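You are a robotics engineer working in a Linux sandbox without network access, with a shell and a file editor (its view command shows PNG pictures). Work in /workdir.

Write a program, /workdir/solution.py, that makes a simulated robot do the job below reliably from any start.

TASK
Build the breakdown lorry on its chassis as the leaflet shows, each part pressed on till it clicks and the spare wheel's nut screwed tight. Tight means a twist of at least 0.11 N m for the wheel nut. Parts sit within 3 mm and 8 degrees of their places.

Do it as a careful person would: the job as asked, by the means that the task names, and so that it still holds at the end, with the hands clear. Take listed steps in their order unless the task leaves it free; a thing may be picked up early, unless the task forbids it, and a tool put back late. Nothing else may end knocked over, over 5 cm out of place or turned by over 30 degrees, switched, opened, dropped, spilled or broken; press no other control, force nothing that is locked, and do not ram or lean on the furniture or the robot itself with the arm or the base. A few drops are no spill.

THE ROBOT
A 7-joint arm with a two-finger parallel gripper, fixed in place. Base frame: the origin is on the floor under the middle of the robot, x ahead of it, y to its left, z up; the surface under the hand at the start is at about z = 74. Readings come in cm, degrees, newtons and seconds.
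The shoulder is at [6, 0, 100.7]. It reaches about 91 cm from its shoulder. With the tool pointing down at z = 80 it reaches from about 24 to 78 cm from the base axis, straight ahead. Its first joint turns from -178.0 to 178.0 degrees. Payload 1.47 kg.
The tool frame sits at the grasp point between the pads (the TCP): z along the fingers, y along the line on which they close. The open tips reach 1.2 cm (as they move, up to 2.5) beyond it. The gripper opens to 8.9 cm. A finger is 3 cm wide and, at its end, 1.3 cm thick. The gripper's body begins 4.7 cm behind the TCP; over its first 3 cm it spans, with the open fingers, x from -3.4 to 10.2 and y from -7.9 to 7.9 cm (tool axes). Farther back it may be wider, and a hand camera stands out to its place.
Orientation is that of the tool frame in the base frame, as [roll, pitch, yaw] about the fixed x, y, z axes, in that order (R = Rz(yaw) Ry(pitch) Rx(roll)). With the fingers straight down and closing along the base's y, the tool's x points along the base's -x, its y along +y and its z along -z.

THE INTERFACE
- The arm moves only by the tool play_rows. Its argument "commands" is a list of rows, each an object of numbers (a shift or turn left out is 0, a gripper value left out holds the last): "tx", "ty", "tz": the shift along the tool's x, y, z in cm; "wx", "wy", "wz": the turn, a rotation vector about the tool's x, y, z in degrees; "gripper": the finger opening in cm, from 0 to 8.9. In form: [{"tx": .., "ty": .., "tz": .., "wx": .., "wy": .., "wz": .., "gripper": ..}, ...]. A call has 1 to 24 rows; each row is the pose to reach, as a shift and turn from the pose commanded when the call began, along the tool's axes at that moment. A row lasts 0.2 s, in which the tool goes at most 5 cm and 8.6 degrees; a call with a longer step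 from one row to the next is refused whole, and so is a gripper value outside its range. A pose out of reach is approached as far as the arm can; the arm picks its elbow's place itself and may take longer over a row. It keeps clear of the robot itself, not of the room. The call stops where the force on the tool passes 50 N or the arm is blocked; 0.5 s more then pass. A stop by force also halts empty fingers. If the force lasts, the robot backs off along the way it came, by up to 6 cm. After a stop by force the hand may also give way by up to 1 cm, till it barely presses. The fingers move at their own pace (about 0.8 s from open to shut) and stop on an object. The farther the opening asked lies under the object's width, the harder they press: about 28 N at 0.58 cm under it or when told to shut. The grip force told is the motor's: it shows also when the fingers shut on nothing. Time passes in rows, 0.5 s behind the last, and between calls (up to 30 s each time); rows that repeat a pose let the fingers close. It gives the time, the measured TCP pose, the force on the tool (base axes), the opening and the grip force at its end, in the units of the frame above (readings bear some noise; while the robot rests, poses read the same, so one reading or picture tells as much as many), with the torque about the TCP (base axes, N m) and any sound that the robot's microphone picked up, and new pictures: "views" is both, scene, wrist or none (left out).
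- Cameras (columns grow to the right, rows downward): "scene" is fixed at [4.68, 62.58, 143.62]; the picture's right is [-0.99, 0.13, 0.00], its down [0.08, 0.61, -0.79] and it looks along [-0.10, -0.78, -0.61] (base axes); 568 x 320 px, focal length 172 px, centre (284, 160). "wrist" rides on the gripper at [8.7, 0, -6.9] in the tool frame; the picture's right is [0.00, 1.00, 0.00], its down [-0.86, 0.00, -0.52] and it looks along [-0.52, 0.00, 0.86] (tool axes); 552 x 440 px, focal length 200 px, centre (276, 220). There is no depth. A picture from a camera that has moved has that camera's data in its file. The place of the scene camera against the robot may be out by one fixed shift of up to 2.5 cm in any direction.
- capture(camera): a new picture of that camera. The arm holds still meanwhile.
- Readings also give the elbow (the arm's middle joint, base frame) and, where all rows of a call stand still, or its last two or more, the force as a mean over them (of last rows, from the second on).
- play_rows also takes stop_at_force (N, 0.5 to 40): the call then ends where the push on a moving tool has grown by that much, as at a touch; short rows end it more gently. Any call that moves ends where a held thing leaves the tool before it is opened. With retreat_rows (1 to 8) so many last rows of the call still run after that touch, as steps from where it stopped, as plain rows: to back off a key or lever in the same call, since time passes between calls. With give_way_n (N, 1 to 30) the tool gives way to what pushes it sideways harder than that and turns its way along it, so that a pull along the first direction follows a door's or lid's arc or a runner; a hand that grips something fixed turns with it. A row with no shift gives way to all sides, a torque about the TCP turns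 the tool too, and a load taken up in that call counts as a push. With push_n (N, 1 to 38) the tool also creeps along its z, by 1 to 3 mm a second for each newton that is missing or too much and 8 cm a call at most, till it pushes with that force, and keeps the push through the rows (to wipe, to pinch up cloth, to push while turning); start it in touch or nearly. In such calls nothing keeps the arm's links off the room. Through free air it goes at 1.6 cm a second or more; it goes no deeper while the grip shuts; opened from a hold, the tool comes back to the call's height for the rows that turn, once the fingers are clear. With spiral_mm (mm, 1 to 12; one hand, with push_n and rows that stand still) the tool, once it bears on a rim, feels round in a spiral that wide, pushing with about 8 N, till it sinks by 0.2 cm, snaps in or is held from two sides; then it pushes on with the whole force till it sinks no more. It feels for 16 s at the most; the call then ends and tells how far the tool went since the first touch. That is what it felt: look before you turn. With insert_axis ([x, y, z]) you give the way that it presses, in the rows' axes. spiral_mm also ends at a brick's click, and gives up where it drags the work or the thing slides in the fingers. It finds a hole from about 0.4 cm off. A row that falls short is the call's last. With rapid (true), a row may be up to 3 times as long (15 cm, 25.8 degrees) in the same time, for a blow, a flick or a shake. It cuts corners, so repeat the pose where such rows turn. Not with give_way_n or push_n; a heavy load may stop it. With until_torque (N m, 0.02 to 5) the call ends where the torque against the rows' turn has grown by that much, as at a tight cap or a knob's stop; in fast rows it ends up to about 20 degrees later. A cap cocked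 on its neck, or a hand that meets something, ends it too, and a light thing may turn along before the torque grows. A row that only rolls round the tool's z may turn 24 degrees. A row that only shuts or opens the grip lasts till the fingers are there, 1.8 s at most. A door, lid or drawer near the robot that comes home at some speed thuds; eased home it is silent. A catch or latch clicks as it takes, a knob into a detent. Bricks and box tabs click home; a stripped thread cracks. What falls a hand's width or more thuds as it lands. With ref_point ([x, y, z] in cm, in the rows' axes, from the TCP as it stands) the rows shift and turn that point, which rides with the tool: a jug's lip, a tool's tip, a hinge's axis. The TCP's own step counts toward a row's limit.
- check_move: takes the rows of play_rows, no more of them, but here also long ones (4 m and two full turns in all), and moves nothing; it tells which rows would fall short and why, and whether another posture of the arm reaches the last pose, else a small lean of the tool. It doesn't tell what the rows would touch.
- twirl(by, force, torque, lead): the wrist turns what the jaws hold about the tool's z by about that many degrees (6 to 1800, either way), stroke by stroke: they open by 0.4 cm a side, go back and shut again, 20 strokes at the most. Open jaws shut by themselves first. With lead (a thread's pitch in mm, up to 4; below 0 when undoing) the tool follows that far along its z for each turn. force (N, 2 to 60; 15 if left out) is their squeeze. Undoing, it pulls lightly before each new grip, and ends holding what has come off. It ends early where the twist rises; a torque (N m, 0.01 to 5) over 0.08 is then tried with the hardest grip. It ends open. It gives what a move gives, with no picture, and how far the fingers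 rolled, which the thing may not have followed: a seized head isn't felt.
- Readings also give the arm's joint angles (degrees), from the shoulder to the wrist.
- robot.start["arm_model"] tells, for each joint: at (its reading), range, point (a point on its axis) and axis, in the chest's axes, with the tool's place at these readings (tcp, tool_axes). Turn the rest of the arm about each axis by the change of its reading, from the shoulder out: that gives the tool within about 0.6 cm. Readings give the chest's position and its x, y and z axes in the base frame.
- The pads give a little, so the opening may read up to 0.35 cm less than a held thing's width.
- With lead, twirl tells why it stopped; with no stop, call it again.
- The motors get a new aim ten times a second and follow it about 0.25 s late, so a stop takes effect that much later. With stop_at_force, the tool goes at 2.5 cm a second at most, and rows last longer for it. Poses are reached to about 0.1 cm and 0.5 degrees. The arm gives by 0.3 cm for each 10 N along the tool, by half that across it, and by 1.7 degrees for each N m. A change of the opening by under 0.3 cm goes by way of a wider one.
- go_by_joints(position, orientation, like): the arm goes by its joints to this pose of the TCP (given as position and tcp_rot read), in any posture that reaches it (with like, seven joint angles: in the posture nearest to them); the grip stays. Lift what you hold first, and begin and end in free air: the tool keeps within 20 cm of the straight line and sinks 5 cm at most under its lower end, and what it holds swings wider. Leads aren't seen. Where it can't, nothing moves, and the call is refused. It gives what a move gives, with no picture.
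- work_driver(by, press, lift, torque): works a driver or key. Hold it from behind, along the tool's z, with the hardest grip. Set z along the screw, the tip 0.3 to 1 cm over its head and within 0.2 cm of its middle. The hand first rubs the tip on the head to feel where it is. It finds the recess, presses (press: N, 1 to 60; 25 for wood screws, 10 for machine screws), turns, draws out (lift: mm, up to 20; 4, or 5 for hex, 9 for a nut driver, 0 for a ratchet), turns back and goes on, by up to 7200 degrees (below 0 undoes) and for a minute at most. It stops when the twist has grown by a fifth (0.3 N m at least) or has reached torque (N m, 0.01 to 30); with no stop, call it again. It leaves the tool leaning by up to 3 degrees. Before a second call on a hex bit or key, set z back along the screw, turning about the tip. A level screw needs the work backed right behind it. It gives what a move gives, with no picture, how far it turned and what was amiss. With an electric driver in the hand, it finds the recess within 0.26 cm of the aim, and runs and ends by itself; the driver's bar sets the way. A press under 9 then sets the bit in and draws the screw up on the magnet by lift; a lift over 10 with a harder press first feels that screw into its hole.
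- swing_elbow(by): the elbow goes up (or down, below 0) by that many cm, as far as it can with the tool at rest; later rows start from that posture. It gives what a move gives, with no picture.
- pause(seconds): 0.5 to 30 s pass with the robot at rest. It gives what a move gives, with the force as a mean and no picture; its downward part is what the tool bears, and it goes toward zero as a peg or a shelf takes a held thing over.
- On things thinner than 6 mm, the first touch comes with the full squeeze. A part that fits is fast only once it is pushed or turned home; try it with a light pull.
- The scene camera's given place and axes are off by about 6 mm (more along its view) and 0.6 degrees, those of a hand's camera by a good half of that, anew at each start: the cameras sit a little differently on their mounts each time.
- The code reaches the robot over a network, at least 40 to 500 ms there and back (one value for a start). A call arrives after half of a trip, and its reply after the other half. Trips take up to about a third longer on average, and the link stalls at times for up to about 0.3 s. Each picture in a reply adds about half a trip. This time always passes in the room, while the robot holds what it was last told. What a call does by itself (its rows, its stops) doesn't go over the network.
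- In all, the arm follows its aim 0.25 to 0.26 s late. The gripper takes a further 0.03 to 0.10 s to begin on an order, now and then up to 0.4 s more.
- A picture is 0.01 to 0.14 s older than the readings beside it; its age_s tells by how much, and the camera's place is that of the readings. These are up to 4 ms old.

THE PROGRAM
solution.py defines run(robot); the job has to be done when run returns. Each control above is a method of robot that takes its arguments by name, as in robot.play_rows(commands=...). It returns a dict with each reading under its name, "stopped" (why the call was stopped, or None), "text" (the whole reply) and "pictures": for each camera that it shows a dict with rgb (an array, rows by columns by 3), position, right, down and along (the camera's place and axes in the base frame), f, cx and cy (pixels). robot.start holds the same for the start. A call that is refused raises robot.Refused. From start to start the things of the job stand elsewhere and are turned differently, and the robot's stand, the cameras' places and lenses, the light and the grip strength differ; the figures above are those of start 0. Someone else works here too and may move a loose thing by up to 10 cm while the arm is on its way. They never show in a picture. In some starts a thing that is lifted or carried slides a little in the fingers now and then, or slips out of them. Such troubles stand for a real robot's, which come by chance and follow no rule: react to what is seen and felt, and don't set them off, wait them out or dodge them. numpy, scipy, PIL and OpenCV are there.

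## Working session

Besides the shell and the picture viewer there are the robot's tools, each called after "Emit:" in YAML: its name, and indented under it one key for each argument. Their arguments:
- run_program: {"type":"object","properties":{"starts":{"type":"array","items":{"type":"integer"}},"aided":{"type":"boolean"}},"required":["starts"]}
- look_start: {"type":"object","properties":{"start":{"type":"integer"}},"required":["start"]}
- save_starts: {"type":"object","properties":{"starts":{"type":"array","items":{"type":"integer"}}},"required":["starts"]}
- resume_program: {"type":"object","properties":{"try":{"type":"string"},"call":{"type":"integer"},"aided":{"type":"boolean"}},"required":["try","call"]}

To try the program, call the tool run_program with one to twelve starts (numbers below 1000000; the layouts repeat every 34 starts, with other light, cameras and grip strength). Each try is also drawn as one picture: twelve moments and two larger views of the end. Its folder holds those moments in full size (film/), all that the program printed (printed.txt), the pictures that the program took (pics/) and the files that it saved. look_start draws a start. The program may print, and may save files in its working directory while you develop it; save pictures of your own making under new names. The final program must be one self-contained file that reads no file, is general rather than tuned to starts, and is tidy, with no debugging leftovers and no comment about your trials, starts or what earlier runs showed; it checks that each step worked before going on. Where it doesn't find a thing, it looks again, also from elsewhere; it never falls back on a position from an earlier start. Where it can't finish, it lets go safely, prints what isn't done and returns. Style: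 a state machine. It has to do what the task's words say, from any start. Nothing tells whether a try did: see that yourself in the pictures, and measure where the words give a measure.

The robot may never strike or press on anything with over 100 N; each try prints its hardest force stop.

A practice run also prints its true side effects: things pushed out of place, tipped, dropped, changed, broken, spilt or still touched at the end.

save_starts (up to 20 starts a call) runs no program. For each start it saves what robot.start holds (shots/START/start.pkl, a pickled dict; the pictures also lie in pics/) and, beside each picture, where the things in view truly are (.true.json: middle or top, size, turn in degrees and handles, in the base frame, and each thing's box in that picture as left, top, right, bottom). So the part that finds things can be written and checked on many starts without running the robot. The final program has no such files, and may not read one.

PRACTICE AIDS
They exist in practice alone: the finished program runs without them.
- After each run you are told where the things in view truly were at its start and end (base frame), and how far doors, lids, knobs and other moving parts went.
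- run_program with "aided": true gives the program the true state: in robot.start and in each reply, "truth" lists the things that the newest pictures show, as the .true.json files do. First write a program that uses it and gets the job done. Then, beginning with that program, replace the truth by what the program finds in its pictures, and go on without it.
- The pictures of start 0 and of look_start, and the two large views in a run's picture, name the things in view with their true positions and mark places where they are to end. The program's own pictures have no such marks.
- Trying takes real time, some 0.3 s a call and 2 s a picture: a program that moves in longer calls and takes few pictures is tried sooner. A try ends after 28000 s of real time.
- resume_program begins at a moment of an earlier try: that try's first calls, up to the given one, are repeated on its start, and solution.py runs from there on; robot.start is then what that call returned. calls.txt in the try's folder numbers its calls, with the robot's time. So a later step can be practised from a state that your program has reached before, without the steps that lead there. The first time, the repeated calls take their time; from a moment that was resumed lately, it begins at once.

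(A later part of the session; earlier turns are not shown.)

```bash
cd /workdir && wc -l src/*.py dev/*.py && cat src/g_job.py
```

```text
   227 src/a_geom.py
   167 src/b_kit.py
   190 src/c_arm.py
   291 src/d_sight.py
   244 src/e_bench.py
   204 src/f_plan.py
   323 src/g_job.py
    39 dev/ba.py
    93 dev/base.py
    20 dev/ext.py
    16 dev/fing.py
    36 dev/fitcha.py
    47 dev/fitlib.py
    41 dev/fitparts.py
    12 dev/kin0.py
    23 dev/lay.py
    32 dev/lib.py
    23 dev/m_collect.py
    17 dev/parts_sheet.py
    21 dev/rect.py
    10 dev/sheet.py
     8 dev/t_cal.py
    30 dev/t_col.py
    15 dev/t_colplot.py
     8 dev/t_dbg.py
    20 dev/t_find.py
    17 dev/t_find2.py
    46 dev/t_plan.py
    11 dev/t_rest.py
    10 dev/t_rows.py
    10 dev/t_show.py
    14 dev/tab.py
    16 dev/up.py
    67 dev/z_debug.py
  2348 total


# --------------------------------------------------------- the state machine

NUT_TORQUE = 0.17
MOST_TRIES = 7


class Unfinished(Exception):
    """The job cannot be carried on."""


class Builder:
    """Each state is a method that returns the next state, or None at the end."""

    def __init__(self, robot):
        self.arm, self.bench, self.camera = Arm(robot), Bench(), Camera()
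        self.part = self.plan = self.held = None
        self.views, self.tries = [], 0

    def run(self):
        state = self.begin
        while state:
            try:
                state = state()
            except Dropped:
                state = self.dropped
            except Blocked as trouble:
                print(f"{state.__name__}: {trouble}")
                state = self.recover

    # ---- moving and looking

    @property
    def step(self):
        name, place = LEAFLET[len(self.bench.mounted)]
        return KINDS[name], pose(place)

    def hanging(self):
        """Points, in the tool frame, that bound the hand and what it holds."""
        corners = hand_corners(0, OPEN)
        return corners if self.held is None else np.vstack([corners, apply(self.held, self.part.kind.shape.vertices)])

    def safe_height(self, tool):
        """How high the tool point must be here to pass over everything."""
        corners = apply(tool, self.hanging())
        tops = self.bench.points_near(tool[:3, 3], 14, self.part if self.held is not None else None)[:, 2]
        return tops.max(initial=TABLE + TRAY_RIM) + 1.5 + tool[2, 3] - corners[:, 2].min()

    def travel(self, target, gap=None, **options):
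        """Goes to a pose over everything on the table and in front of the leaflet."""
        arm, bench = self.arm, self.bench
        path = arm.arc(arm.pose, target, arm.joints)
        if bench.chassis is not None and any(bench.by_leaflet(apply(p, self.hanging())).any() for p in path[:-1]):
            midway = bench.chassis[:3, 3] * (0.9, 0.9, 0) + 100 * Z
            arm.move(arm.within_reach(pose((*arm.pose[:2, 3], 100), arm.pose[:3, :3])))
            arm.follow(arm.arc(arm.pose, pose(midway, facing_down(heading(midway))), arm.joints))
            path = arm.arc(arm.pose, target, arm.joints)
        heights = [self.safe_height(p) for p in [arm.pose] + path]
        if any(p[2, 3] < height for p, height in zip([arm.pose] + path, heights)):
            up, over = (shifted(p, Z * max(max(heights) - p[2, 3], 0)) for p in (arm.pose, target))
            path = arm.line(arm.pose, up) + arm.arc(up, over, arm.joints) + arm.line(over, target, 2.5)
        arm.follow(path, gap, **options)

    def picture(self):
        arm = self.arm
        if "wrist" not in (arm.reply.get("pictures") or {}):
            arm.play([arm.pose], views="wrist")
        return View(self.camera, arm.reply["pictures"]["wrist"], arm.pose, arm.gap)

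    def look(self, point, turn, distance, lean=0, row=-0.1):
        """A picture of a point, with the hand turned so much from facing away from the robot."""
        target = self.camera.aimed(point, heading(point - self.arm.shoulder) + turn, distance, lean, row)
        while self.bench.chassis is not None and self.bench.by_leaflet(apply(target, self.hanging())).any():
            target = shifted(target, -1.5 * unit(target[:3, 3] * (1, 1, 0)))
        self.travel(self.arm.within_reach(target), OPEN, views="wrist")
        return self.picture()

    def overview(self, spots):
        """Pictures from straight above some (bearing, radius) spots."""
        points = [rot(Z * bearing) @ (radius, 0, TABLE) + self.arm.shoulder * (1, 1, 0) for bearing, radius in spots]
        if np.linalg.norm(points[-1] - self.arm.pose[:3, 3]) < np.linalg.norm(points[0] - self.arm.pose[:3, 3]):
            points.reverse()
        return [self.look(point, 0, 35, 25, -0.1) for point in points]

    def straighten(self):
        """Undoes the sideways drift of the elbow."""
        if abs(self.arm.joints[2]) > 30:
            self.travel(self.arm.within_reach(shifted(self.arm.pose, Z * max(98 - self.arm.pose[2, 3], 0))))
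            self.arm.unfold(self.arm.pose)

    def count_try(self, what):
        self.tries += 1
        if self.tries > MOST_TRIES:
            raise Unfinished(what)

    # ---- getting to know the table

    def begin(self):
        start = self.arm.pose[:3, 3]
        bearing = np.clip(heading(start - self.arm.shoulder), -70, 70)
        self.arm.unfold(pose(rot(Z * bearing) @ (42, 0, 104) + self.arm.shoulder * (1, 1, 0), facing_down(bearing)))
        return self.survey

    def survey(self):
        self.count_try("the chassis was not found")
        bench, shift = self.bench, 6 * (self.tries % 3 - 1)
        views = self.overview([(bearing + shift, 56 if k % 2 else 42) for k, bearing in enumerate(range(-72, 73, 18))])
        if not (bench.find_table(views) and bench.find_chassis(views)):
            return self.survey
        self.straighten()
        close = [self.look(apply(bench.chassis, X * x), turn, distance, lean, -0.25)
                 for x, turn, distance, lean in ((0, 0, 23, 20), (4, -80, 19, 0), (0, 0, 20, 0), (-4, 80, 19, 0))]
        rivals = []
        for turn in (0, 180):
            self.camera.mount = CAMERA_MOUNT
            rivals.append((*calibrate(close, bench.chassis @ spin(Z, turn)), self.camera.mount))
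            if rivals[-1][1] > 0.54:
                break
        bench.chassis, share, self.camera.mount = max(rivals, key=lambda rival: rival[1])
        if share < 0.42:
            bench.chassis, self.camera.mount = None, CAMERA_MOUNT
            return self.survey
        bench.find_table(views)
        bench.find_parts(views + close, bench.missing())
        self.tries = 0
        return self.choose

    def choose(self):
        """Picks the part for the leaflet's next step."""
        if len(self.bench.mounted) == len(LEAFLET):
            return self.finish
        kind = self.step[0]
        self.count_try(f"the {kind.name} could not be mounted")
        parts = [part for part in self.bench.loose if part.kind is kind]
        if not parts:
            return self.search
        self.part = parts[(self.tries - 1) // 3 % len(parts)]
        return self.locate

    def search(self):
        """Looks over the whole table again for what is missing."""
        self.straighten()
        middle = heading(self.bench.chassis[:3, 3] - self.arm.shoulder) + 7 * (self.tries % 3 - 1)
        spots = [(middle + turn, 60 if (k + self.tries) % 2 else 42) for k, turn in enumerate(range(-54, 55, 18))]
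        self.bench.review(self.overview(spots))
        return self.choose

    def locate(self):
        """Looks at the part and its neighbours from two sides, and from more while its attitude is in doubt."""
        bench, kind, point = self.bench, self.part.kind, self.part.middle
        self.straighten()
        side = 1 if self.arm.joints[6] < 0 else -1
        self.views = [self.look(point, side * turn, 27) for turn in (50, -40)]
        bench.review(self.views)
        if self.part not in bench.loose:
            return self.choose
        for turn, lean in ((-110, -12), (110, -12), (None, 0)):
            if bench.study(self.views, self.part) > 0.025 or turn is None:
                break
            self.views.append(self.look(self.part.middle, side * turn, 19, lean, 0))
        return self.prepare

    # ---- handling a part

    def prepare(self):
        """Plans a direct move to the lorry, else one by way of a free spot, else clears a neighbour away."""
        arm, bench, part, (kind, place) = self.arm, self.bench, self.part, self.step
        if part.kind is not kind:
            self.plan = plan_set_down(arm, bench, part, None)
        else:
            self.plan = plan_mounting(arm, bench, part, place, part) or plan_set_down(arm, bench, part, place)
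        if self.plan:
            return self.approach
        neighbours = [other for other in bench.loose if other.kind is not kind and part.kind is kind
                      and np.linalg.norm(other.middle - part.middle) < 5 + other.kind.shape.radius + kind.shape.radius]
        for other in sorted(neighbours, key=lambda other: np.linalg.norm(other.middle - part.middle)):
            if plan_set_down(arm, bench, other, None):
                self.part = other
                return self.locate
        return self.choose

    def approach(self):
        """Checks the part from just above it, then goes down round it."""
        arm, bench, part, grasp = self.arm, self.bench, self.part, self.plan.grasp
        shape, others = part.kind.shape, bench.bodies(but=part)
        gap = Station(arm, bench, part.at, part).opening(part.at @ grasp.tool, grasp.width, 1.8)
        above = pose(-Z * 5.5)
        self.travel(part.at @ grasp.tool @ above, gap, views="wrist")
        view = self.picture()
        spread = (0.5, 0.5, 0.003, 0.02, 0.02, 0.01 if part.kind.round else 2)
        at = snap_to([view], shape, part.at, twist_grid((0.3, 0.3, 0, 0, 0, 0), 5), others, 6)
        at = fit([view] + self.views, shape, at, stiffness(spread), others, (3, 2, 1.5, 1.5))[0]
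        if judge([view], shape, at, others) < 0.35 or apart(at, part.at)[0] > 0.6:
            arm.move(shifted(arm.pose, 4 * Z))
            return self.choose
        part.at = at
        target = at @ grasp.tool
        arm.follow(arm.line(arm.pose, target @ pose(-Z * 3.5), 1.5))
        arm.follow(arm.line(arm.pose, target, 0.4), stop_at_force=6)
        arm.settle(target)
        return self.grip

    def grip(self):
        arm, part, grasp = self.arm, self.part, self.plan.grasp
        opened = arm.gap
        arm.set_gap(0)
        if abs(arm.gap - grasp.width + 0.1) > 0.4:
            arm.set_gap(max(opened, arm.gap + 0.6))
            arm.move(arm.pose @ pose(-Z * 6))
            return self.choose
        self.held = inv(grasp.tool)
        arm.move(shifted(arm.pose, 3 * Z), pace=1)
        return self.carry

    def goal(self):
        return self.bench.chassis @ self.plan.goal if self.plan.final else self.plan.goal

    def carry(self):
        self.travel(shifted(self.goal() @ inv(self.held), Z * (BOLT_TOP + 1 if self.part.kind.round else 3)), views="wrist")
        return self.align

    def measure_held(self, view):
        """Finds how the part sits between the pads."""
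        shape, tool = self.part.kind.shape, view.tool
        prior = stiffness((0.05, 0.01, 0.02, 0.03, 0.5, 0.03), tool[:3, :3])
        at, share = fit([view], shape, tool @ self.held, prior, (), (6, 4, 3, 2, 2, 1.5))
        self.measured = inv(tool) @ at, share
        return share

    def align(self):
        arm, bench = self.arm, self.bench
        view = self.picture()
        self.measure_held(view)
        if not self.plan.final:
            return self.set_down
        bench.track_chassis([view], [(self.part.kind.shape, arm.pose @ self.held)])
        return self.screw if self.part.kind.name == "wheel nut" else self.press

    def let_go(self):
        """Opens the fingers as far as there is room and draws the hand back."""
        arm = self.arm
        station = Station(arm, self.bench, arm.pose @ self.held, self.part)
        self.held = None
        arm.set_gap(station.opening(arm.pose, self.plan.grasp.width, 1.4))
        arm.move(arm.pose @ pose(-Z * 5.5), pace=1.2, views="wrist")

    def set_down(self):
        arm, part = self.arm, self.part
        target = self.goal() @ inv(self.held)
        arm.move(shifted(target, 0.7 * Z), pace=1.2)
        arm.play(arm.line(arm.pose, shifted(target, -0.1 * Z), 0.1), stop_at_force=2)
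        part.at = arm.pose @ self.held
        self.let_go()
        self.tries -= 1
        return self.choose

    def press(self):
        arm = self.arm
        seat = self.goal() @ inv(self.held)
        lead = BOLT_TOP if self.part.kind.round else STUD_HEIGHT
        arm.move(shifted(seat, Z * (lead + 0.35)), pace=1.2)
        arm.settle(shifted(seat, Z * (lead + 0.35)), 0.03)
        arm.sounds.clear()
        for dz in list(np.arange(lead + .1, .6, -.3)) + list(np.arange(.5, -.7, -.15)):
            arm.play([shifted(seat, Z * dz)] * 2)
            note('  dz %.2f' % dz, arm.pose[:3, 3] - seat[:3, 3], arm.force, arm.sounds)
            if arm.force[2] > 14 or arm.sounds: break
        arm.play([shifted(arm.pose, Z * max(arm.force[2] - 2, 0) * .03)] * 2)
        self.let_go()
        return self.check

    def screw(self):
        arm = self.arm
        seat = self.goal() @ inv(self.held)
        arm.move(shifted(seat, Z * 1.6), pace=1.2)
        arm.settle(shifted(seat, Z * 1.6), 0.03)
        for dz in np.arange(1.4, 0, -.1):
            arm.play([shifted(seat, Z * dz)] * 2)
            note('  dz %.2f' % dz, arm.pose[:3, 3] - seat[:3, 3], arm.force, arm.sounds)
            if arm.force[2] > 4: break
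        held, self.held = self.held, None
        for k in range(5):
            r = arm.call('twirl', by=360, force=15, torque=NUT_TORQUE, lead=2.0)
            note(r['text'][:420].replace('\n', ' | '), arm.pose[:3, 3] - seat[:3, 3], arm.force, [t for t in r.get('truth',[]) if 'nut' in t['name']])
            arm.play([arm.pose], views='wrist'); note([t for t in arm.reply['truth'] if 'nut' in t['name']])
            if 'twist' in r['text']: break
        self.held = held
        self.let_go()
        return self.check

    def check(self):
        self.bench.loose.remove(self.part)
        self.bench.mounted.append((self.part.kind, self.plan.goal))
        self.tries = 0
        return self.choose

    # ---- troubles

    def dropped(self):
        """Forgets where the part was and looks for it along the way that the hand came."""
        self.held = None
        self.bench.loose.remove(self.part)
        return self.search

    def recover(self):
        self.count_try("the arm is blocked")
        self.arm.play(self.arm.line(self.arm.pose, shifted(self.arm.pose, 5 * Z)))
        if self.held is not None:
            return self.carry
        return self.survey if self.bench.table is None or self.bench.chassis is None else self.choose

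    def finish(self):
        self.look(self.bench.chassis[:3, 3], 0, 32)
        return None


def run(robot):
    builder = Builder(robot)
    try:
        builder.run()
    except Unfinished as reason:
        print(f"Not done: {reason}")
```

```bash
cd /workdir && cat src/a_geom.py src/b_kit.py
```

```text
import itertools
from functools import cache, cached_property

import cv2
import numpy as np
from scipy.spatial import ConvexHull
from scipy.spatial.transform import Rotation

# ------------------------------------------------------------------ geometry
# Lengths are in cm and angles in degrees; a pose is a 4 x 4 matrix.

X, Y, Z = np.eye(3)


def rot(vector):
    return cv2.Rodrigues(np.radians(np.asarray(vector, float)))[0]


def rotvec(matrix):
    return Rotation.from_matrix(matrix[:3, :3]).as_rotvec(degrees=True)


def pose(at=(0, 0, 0), turn=None):
    out = np.eye(4)
    out[:3, 3] = at
    if turn is not None:
        out[:3, :3] = turn
    return out


def spin(axis, angle):
    return pose(turn=rot(axis * angle))


def inv(p):
    return pose(-p[:3, :3].T @ p[:3, 3], p[:3, :3].T)


def apply(p, points):
    return points @ p[:3, :3].T + p[:3, 3]


def shifted(p, by):
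    return pose(by) @ p


def nudged(p, twist):
    """The pose shifted by twist[:3] and turned about its own origin by twist[3:]."""
    return pose(p[:3, 3] + twist[:3], rot(twist[3:]) @ p[:3, :3])


def apart(a, b):
    """Distance and angle between two poses."""
    return np.linalg.norm(a[:3, 3] - b[:3, 3]), np.linalg.norm(rotvec(inv(a) @ b))


def heading(vector):
    return np.degrees(np.arctan2(vector[1], vector[0]))


def wrap(angle):
    return (angle + 180) % 360 - 180


def unit(vectors):
    return vectors / np.maximum(np.linalg.norm(vectors, axis=-1, keepdims=True), 1e-9)


def between(a, b):
    return np.degrees(np.arccos(np.clip(unit(a) @ unit(b), -1, 1)))


def aligning(a, b):
    """The shortest rotation that takes direction a to direction b."""
    axis = np.cross(a, b)
    if np.linalg.norm(axis) < 1e-6:
        axis = np.cross(a, X if abs(a[0]) < 0.9 else Y)
    return rot(unit(axis) * between(a, b))


def evenly(weights, count):
    """Indices spread over the weights in proportion."""
    return np.searchsorted(np.cumsum(weights), (np.arange(count) + 0.5) / count * weights.sum())


def facing_down(yaw):
    return rot(Z * yaw) @ rot(X * 180)


# -------------------------------------------------------------- solid shapes

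# Each paint as a streak in the chroma plane (red - green, yellow - blue; the table is neutral):
# its two ends, its width, its range of brightness against the table, and how telling a match is.
PAINTS = {
    "red": ((0.22, 0.14), (0.76, 0.46), 0.06, (0.2, 2.0), 1.0),
    "orange": ((0.2, 0.21), (0.57, 0.58), 0.07, (0.3, 2.0), 1.0),
    "yellow": ((0.0, 0.35), (0.2, 0.74), 0.13, (0.42, 2.5), 1.0),
    "blue": ((-0.08, -0.27), (-0.22, -0.58), 0.08, (0.1, 2.0), 1.0),
    "black": ((-0.04, 0.0), (0.1, 0.28), 0.13, (-1, 0.45), 1.0),
    "glass": ((0.1, 0.4), (0.5, 0.42), 0.2, (-1, 0.5), 1.0),
    "purple": ((0.04, 0.0), (0.25, 0.15), 0.1, (0.2, 0.85), 1.0),
    "grey": ((-0.03, -0.08), (0.1, 0.25), 0.07, (0.35, 0.9), 0.8),
    "white": ((-0.1, -0.18), (0.1, 0.22), 0.06, (0.4, 3.0), 0.7),
    "metal": ((-0.08, -0.15), (0.2, 0.35), 0.08, (0.3, 3.0), 0.7),
    "tray": ((-0.19, 0.05), (-0.15, 0.2), 0.055, (0.3, 1.3), 1.0),
    "table": ((-0.04, -0.06), (0.06, 0.1), 0.05, (0.42, 1.6), 1.0),
}
COLOURS = list(PAINTS)


def box(x, y, z):
    """Corners of a box; a side is given as (low, high) or as a width about zero."""
    spans = [s if np.ndim(s) else (-s / 2, s / 2) for s in (x, y, z)]
    return np.array(list(itertools.product(*spans)), float)


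def rounded(corners, radius):
    middle = corners.mean(0)
    bulge = unit(np.array(list(itertools.product((0, 1), repeat=3))[1:], float)) * radius
    return np.vstack([c + np.sign(c - middle) * (bulge - radius) for c in corners])


def rod(start, end, radius, sides=24):
    start, end = np.array(start, float), np.array(end, float)
    angles = np.arange(sides) * 2 * np.pi / sides
    ring = radius * np.c_[np.cos(angles), np.sin(angles), 0 * angles] @ aligning(Z, unit(end - start)).T
    return np.vstack([start + ring, end + ring])


def stud(x, y, z, width, height, bevel):
    top = width - 2 * bevel
    return np.vstack([box(width, width, (0, height - bevel)), box(top, top, (height, height))[::2]]) + (x, y, z)


class Shape:
    """A union of coloured convex solids, sampled along its edges and over its faces."""

    def __init__(self, solids, spacing=0.15):
        self.solids = [points for _, points in solids]
        self.vertices = np.vstack(self.solids)
        planes, edges, skin, self.first = [], [], [], []
        for colour, points in solids:
            hull = ConvexHull(points)
            self.first.append(sum(map(len, planes)))
            planes.append(np.unique(hull.equations.round(5), axis=0))
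            for face, corners in enumerate(hull.simplices):
                normal = hull.equations[face, :3]
                skin += [(*p, *normal, COLOURS.index(colour)) for p in self._scatter(points[corners], 2 * spacing)]
                for k, other in enumerate(hull.neighbors[face]):
                    beside = hull.equations[other, :3]
                    if other < face or normal @ beside > 0.9999:
                        continue
                    i, j = np.delete(corners, k)
                    along = points[j] - points[i]
                    count = max(1, round(np.linalg.norm(along) / spacing))
                    for t in (np.arange(count) + 0.5) / count:
                        edges.append((*(points[i] + t * along), *unit(along), *normal, *beside,
                                      np.linalg.norm(along) / count))
        self.planes = np.vstack(planes)
        edges, skin = np.array(edges), np.reshape(skin, (-1, 7))
        bare = ~self.contains(skin[:, :3] + 0.01 * skin[:, 3:6])
        self.skin, self.skin_normal, self.skin_colour = skin[bare, :3], skin[bare, 3:6], skin[bare, 6].astype(int)
        self.edge, self.along, self.left, self.right = np.split(edges[:, :12], 4, axis=1)
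        self.length = edges[:, 12]
        self.crease = (self.left * self.right).sum(1) < 0.6
        self.low, self.high = self.vertices.min(0), self.vertices.max(0)
        self.middle = (self.low + self.high) / 2
        self.radius = np.linalg.norm(self.vertices - self.middle, axis=1).max()
        cloud = np.vstack([self.edge, self.skin])
        self.cloud = cloud[np.unique(np.round(cloud / 0.35), axis=0, return_index=True)[1]]

    @staticmethod
    def _scatter(triangle, spacing):
        a, b, c = triangle
        random = np.random.default_rng(int(abs(triangle @ (7, 31, 101)).sum() * 100))
        count = int(np.linalg.norm(np.cross(b - a, c - a)) / 2 / spacing ** 2 + random.random())
        uv = (random.random(2) + np.arange(count)[:, None] * (0.75488, 0.56984)) % 1
        uv = np.where(uv.sum(1, keepdims=True) > 1, 1 - uv, uv)
        return a + uv @ (b - a, c - a)

    def depth(self, points):
        """How far each point lies outside the shape (a lower bound); negative inside."""
        heights = points @ self.planes[:, :3].T + self.planes[:, 3]
        return np.maximum.reduceat(heights, self.first, axis=1).min(1)

    def contains(self, points):
        return self.depth(points) < 0

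    def hides(self, points, eye, skin=0.012):
        """Which points the shape hides from the eye."""
        if not len(points):
            return np.zeros(0, bool)
        here = (points @ self.planes[:, :3].T + self.planes[:, 3] + skin).astype(np.float32)
        there = (self.planes[:, :3] @ eye + self.planes[:, 3] + skin).astype(np.float32)
        drop = here - there
        cut = here / np.where(np.abs(drop) < 1e-6, 1e-6, drop)
        enter = np.maximum.reduceat(np.where(drop > -1e-6, cut, 0), self.first, axis=1)
        leave = np.minimum.reduceat(np.where(drop > -1e-6, 1, cut), self.first, axis=1)
        return (np.maximum(enter, 0) < np.minimum(leave, 1)).any(1)

    def edges_seen(self, eye):
        """Indices of the edge samples seen from the eye, and which of them are on an outline."""
        sight = unit(eye - self.edge)
        a, b = (sight * self.left).sum(1), (sight * self.right).sum(1)
        outline = a * b < 0
        index = np.flatnonzero(outline | self.crease & (np.minimum(a, b) > 0.05))
        index = index[~self.hides(self.edge[index], eye)]
        return index, outline[index]

    def skin_seen(self, eye):
        index = np.flatnonzero((unit(eye - self.skin) * self.skin_normal).sum(1) > 0.2)
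        return index[~self.hides(self.skin[index], eye)]


    @cached_property
    def aspects(self):
        """For directions all round: the direction, a few edge samples, their run, a few face samples, their paint."""
        heights, turns = np.linspace(-0.99, 0.99, 140), np.arange(140) * 2.39996
        directions = np.c_[np.sqrt(1 - heights ** 2)[:, None] * np.c_[np.cos(turns), np.sin(turns)], heights]
        edges, faces = [], []
        for direction in directions:
            index, outline = self.edges_seen(self.middle + 35 * direction)
            edges.append(index[evenly(self.length[index] * np.where(outline, 1, 0.4), 28)])
            index = self.skin_seen(self.middle + 35 * direction)
            faces.append(index[evenly(self.skin_normal[index] @ direction + 0.3, 20)])
        edges, faces = np.array(edges), np.array(faces)
        return directions, self.edge[edges], self.along[edges], self.skin[faces], self.skin_colour[faces]

# ------------------------------------------------------------------- the kit
# A part's frame lies in the middle of its underside, x towards the lorry's tail.
# The chassis' frame lies in the middle of its deck and points the same way.

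SIDES = (1, -1)
TABLE = 74.0
DECK_HEIGHT = 6.6
STUD_HEIGHT = 0.6
BOLT_X, BOLT_TOP = 7.1, 3.2
TRAY_FLOOR, TRAY_RIM = 0.4, 1.2


def chassis_solids():
    wide = [("white", -14.6, 2.6), ("red", -11.2, 0.4), ("red", -8.8, 0.4), ("black", -5.1, 1.2),
            ("blue", -1.9, 1.03), ("blue", -1.9, 1.83), ("white", 1.0, 3.0), ("white", 0.9, 0.8),
            ("white", 1.7, 0.8), ("red", 12.5, 0.8), ("red", 14.1, 0.8)]
    narrow = [(-12.92, 2.32), (-7.08, 2.32), (-5.72, 3.32), (-0.88, 3.32)]
    return ([("grey", box(30.54, 7.95, (-0.4, 0))), ("metal", rod((BOLT_X, 0, 0), (BOLT_X, 0, 3.1), 0.28, 12))]
            + [(colour, stud(x, s * y, 0, 0.77, 0.57, 0.1)) for colour, x, y in wide for s in SIDES]
            + [("yellow", stud(x, s * y, 0, 0.48, 0.57, 0.1)) for x, y in narrow for s in SIDES])


def undercarriage_solids():
    return [("black", box((-11.5, 11.5), 12.8, (-DECK_HEIGHT, -5.9))), ("grey", box(20, 4, (-DECK_HEIGHT, -0.4)))] + [
        ("black", rod((x, s * 4.1, -3.1), (x, s * 6.5, -3.1), 3.2, 16)) for x in (-9.6, 9.2) for s in SIDES]


def tray_rim(x, y):
    height = (0, TRAY_RIM)
    return Shape([("tray", box((s * (x - 0.6), s * x), 2 * y, height)) for s in SIDES]
                 + [("tray", box(2 * x, (s * (y - 0.6), s * y), height)) for s in SIDES], 0.3)


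def boom_corners():
    foot, head = np.array([0.21, 0, 1.73]), np.array([4.02, 0, 7.6])
    across = np.cross(unit(head - foot), Y)
    return np.array([end + a * 0.49 * across + b * 0.435 * Y for end in (foot, head) for a in SIDES for b in SIDES])


class Kind:
    """One kind of part: its shape, the boxes that the pads may pinch along an axis, its symmetry."""

    def __init__(self, name, solids, grips, turns=1):
        self.name, self.shape, self.grips, self.turns = name, Shape(solids), grips, turns
        self.twins = [spin(Z, 360 * k / turns) for k in range(turns)]
        self.round = turns > 4
        self.paint = np.bincount(self.shape.skin_colour, 1.1 + self.shape.skin_normal[:, 2]).argmax()

    @cached_property
    def rests(self):
        """The poses in which it can lie on a level surface at the origin; upright comes first."""
        hull = ConvexHull(self.shape.vertices)
        centre = self.shape.skin.mean(0)
        rests = [np.eye(4)]
        for plane in sorted(hull.equations, key=lambda plane: -plane[:3] @ centre - plane[3]):
            turn = aligning(plane[:3], -Z)
            points = (self.shape.vertices - centre) @ turn.T
            foot = ConvexHull(points[points[:, 2] < points[:, 2].min() + 0.03, :2], qhull_options="QJ")
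            steady = foot.equations[:, 2].max() < (0.05 * points[:, 2].min() if not self.round else 0)
            if steady and all(between(plane[:3], -(rest @ twin)[2, :3]) > 20 for rest in rests for twin in self.twins):
                rests.append(pose(-Z * (self.shape.vertices @ turn[2]).min(), turn))
        return [rest for rest in rests if not self.round or rest[2, 2] > -0.9]

    def same(self, a, b):
        if self.round:
            return min(between(a[:3, 2], s * b[:3, 2]) for s in SIDES) < 25
        return min(apart(a @ twin, b)[1] for twin in self.twins) < 25

    def look_alikes(self, at):
        """Resting poses in which the part would fill much the same room as in the given one."""
        def extent(turn):
            return np.ptp(self.shape.vertices @ turn[:3, :3].T, axis=0)

        longest = np.argmax((self.shape.high - self.shape.low) * (np.abs(at[2, :3]) < 0.7))
        frame, floor = spin(Z, heading(at[:, longest])), apply(at, self.shape.vertices)[:, 2].min()
        alike = [at]
        for rest in self.rests:
            level = np.argmin(np.abs(rest[2, :3]))
            for quarter in range(4):
                turned = spin(Z, 90 * quarter - heading(rest[:, level])) @ rest
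                rival = shifted(frame @ turned, floor * Z)
                if np.abs(extent(turned) - extent(inv(frame) @ at)).max() < 1 and not any(self.same(rival, a) for a in alike):
                    alike.append(rival)
        return alike


def all_round(corners):
    return [(axis, corners) for axis in range(3)]


KINDS = {kind.name: kind for kind in [
    Kind("drive motor",
         [("red", box(4.33, 2.95, (0, 1.36))), ("metal", rod((-1.96, 0, 1.8), (0.92, 0, 1.8), 1.09)),
          ("black", rod((0.92, 0, 1.8), (1.91, 0, 1.8), 1.08))],
         [(1, box(4.4, 3.0, (0, 1.4))), (0, box(4.4, 3.0, (0, 1.4))), (2, box(4.0, 0.8, (0, 2.9)))]),
    Kind("battery pack",
         [("white", box(2.55, 3.34, (0, 2.6))), ("purple", box(2.62, 3.42, (1.75, 2.23)))],
         all_round(box(2.6, 3.4, (0, 2.6))), turns=2),
    Kind("dashboard",
         [("black", box(1.32, 5.12, (0, 2.6))), ("grey", rod((0.78, -1.5, 3.14), (0.94, -1.5, 3.28), 0.78, 16))],
         [(1, box(1.4, 5.2, (0, 2.6))), (0, box(1.4, (-0.4, 2.6), (0, 2.6))), (2, box(1.4, (-0.4, 2.6), (0, 2.6)))]),
    Kind("seat",
         [("blue", box(2.12, 2.33, (0, 1.38))), ("blue", rounded(box((0.13, 1.08), 2.34, (0.9, 3.97)), 0.25))],
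         [(1, box((-0.4, 1.1), 2.4, (0, 4.0))), (0, box((0.1, 1.1), 2.4, (1.5, 4.0)))]),
    Kind("cab",
         [("yellow", box(5.93, 7.72, (0, 6.75))), ("glass", box((-2.985, 0), 6.62, (3.62, 6.35))),
          ("glass", box((-2.44, 1.26), 7.76, (3.62, 6.35)))]
         + [("yellow", stud(-0.8, s * 1.2, 6.75, 0.77, 0.63, 0.1)) for s in SIDES],
         [(0, box(6.0, 7.8, (0, 6.8))), (1, box(6.0, 7.8, (0, 6.8))), (2, box((0, 3.0), 7.8, (0, 6.8)))]),
    Kind("bumper",
         [("metal", box(1.56, 9.12, (0, 1.6)))]
         + [("white", rod((-0.78, s * 3.4, 0.94), (-1.02, s * 3.4, 0.94), 0.54, 16)) for s in SIDES],
         [(0, box(1.6, 5.6, (0, 1.6))), (2, box(1.6, 9.2, (0, 1.6)))]),
    Kind("bonnet",
         [("yellow", box(6.9, 5.74, (0, 3.76))), ("glass", box((-3.5, 0), 3.92, (0.73, 3.4)))],
         [(1, box(7.0, 5.8, (0, 3.8))), (0, box(7.0, 5.8, (0, 3.8))), (2, box(7.0, 5.8, (0, 3.8)))]),
    Kind("spare wheel",
         [("black", rod((0, 0, 0.05), (0, 0, 1.87), 2.8)), ("white", rod((0, 0, 0.02), (0, 0, 1.89), 1.76)),
          ("metal", rod((0, 0, 0.01), (0, 0, 1.905), 1.48)), ("metal", rod((0, 0, 0), (0, 0, 1.92), 0.29, 12))],
         [(1, box(1.6, 5.8, (0, 2.0))), (2, box(5.0, 5.0, (0, 2.0)))], turns=12),
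    Kind("wheel nut",
         [("red", rod((0, 0, 0.015), (0, 0, 1.5), 1.25)), ("glass", rod((0, 0, 0), (0, 0, 1.515), 0.31, 12))],
         [(1, box(1.2, 2.6, (0, 1.5))), (2, box(2.2, 2.2, (0, 1.5)))], turns=12),
    Kind("light bar",
         [("black", box(1.5, 5.1, (0, 1.07))), ("white", box(1.35, 1.58, (1.07, 1.7)))]
         + [("orange", rounded(box(1.35, (s * 0.79, s * 2.45), (0.87, 1.88)), 0.25)) for s in SIDES],
         [(0, box(1.6, 5.2, (0, 1.1))), (1, box(1.6, 5.2, (0, 1.1))), (2, box(1.4, 5.0, (0, 1.9)))], turns=2),
    Kind("exhaust stack",
         [("black", box(1.73, 1.73, (0, 1.48))), ("grey", rod((0, 0, 1.48), (0, 0, 5.64), 0.7)),
          ("grey", rod((0, 0, 5.64), (0, 0, 7.8), 0.47, 16)), ("glass", rod((0, 0, 7), (0, 0, 7.815), 0.28, 12))],
         [(1, box(0.8, 1.4, (1.6, 5.6)))], turns=4),
    Kind("crane post",
         [("red", box(3.13, 3.13, (0, 1.6))), ("red", box(2.38, 2.38, (1.6, 4.0)))]
         + [("red", stud(a * 0.4, b * 0.4, 4.0, 0.77, 0.6, 0.1)) for a in SIDES for b in SIDES]
         + [("glass", rod((a * 0.6, -1.205, z), (a * 0.6, 1.205, z), 0.36, 6)) for a in SIDES for z in (2.2, 3.4)],
         [(0, box(2.4, 2.4, (1.7, 4.0))), (1, box(2.4, 2.4, (1.7, 4.0))), (0, box(3.2, 3.2, (0, 1.6))),
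          (1, box(3.2, 3.2, (0, 1.6)))], turns=2),
    Kind("crane jib",
         [("orange", box(3.52, 2.55, (0, 1.6))), ("grey", rod((-0.92, -1.01, 2.35), (-0.92, 1.01, 2.35), 0.79)),
          ("orange", boom_corners())],
         [(1, box(3.6, 2.6, (0, 1.6)))]),
]}

# The leaflet's steps in their order: the part, and its place on the deck.
LEAFLET = [
    ("battery pack", (1.3, 0, 0)),
    ("drive motor", (-10.0, 0, 0)),
    ("dashboard", (-5.1, 0, 0)),
    ("seat", (-1.9, -1.43, 0)),
    ("seat", (-1.9, 1.43, 0)),
    ("cab", (-3.3, 0, 0)),
    ("bumper", (-14.6, 0, 0)),
    ("bonnet", (-10.0, 0, 0)),
    ("spare wheel", (BOLT_X, 0, 0)),
    ("wheel nut", (BOLT_X, 0, 2.0)),
    ("light bar", (-4.1, 0, 6.8)),
    ("exhaust stack", (1.0, 3.0, 0)),
    ("exhaust stack", (1.0, -3.0, 0)),
    ("crane post", (13.3, 0, 0)),
    ("crane jib", (13.3, 0, 4.0)),
]

CHASSIS = Shape(chassis_solids(), 0.2)
UNDERCARRIAGE = Shape(undercarriage_solids(), 0.3)
CHASSIS_OUTLINE = Shape(chassis_solids()[:1] + undercarriage_solids()[2:], 0.4)
```

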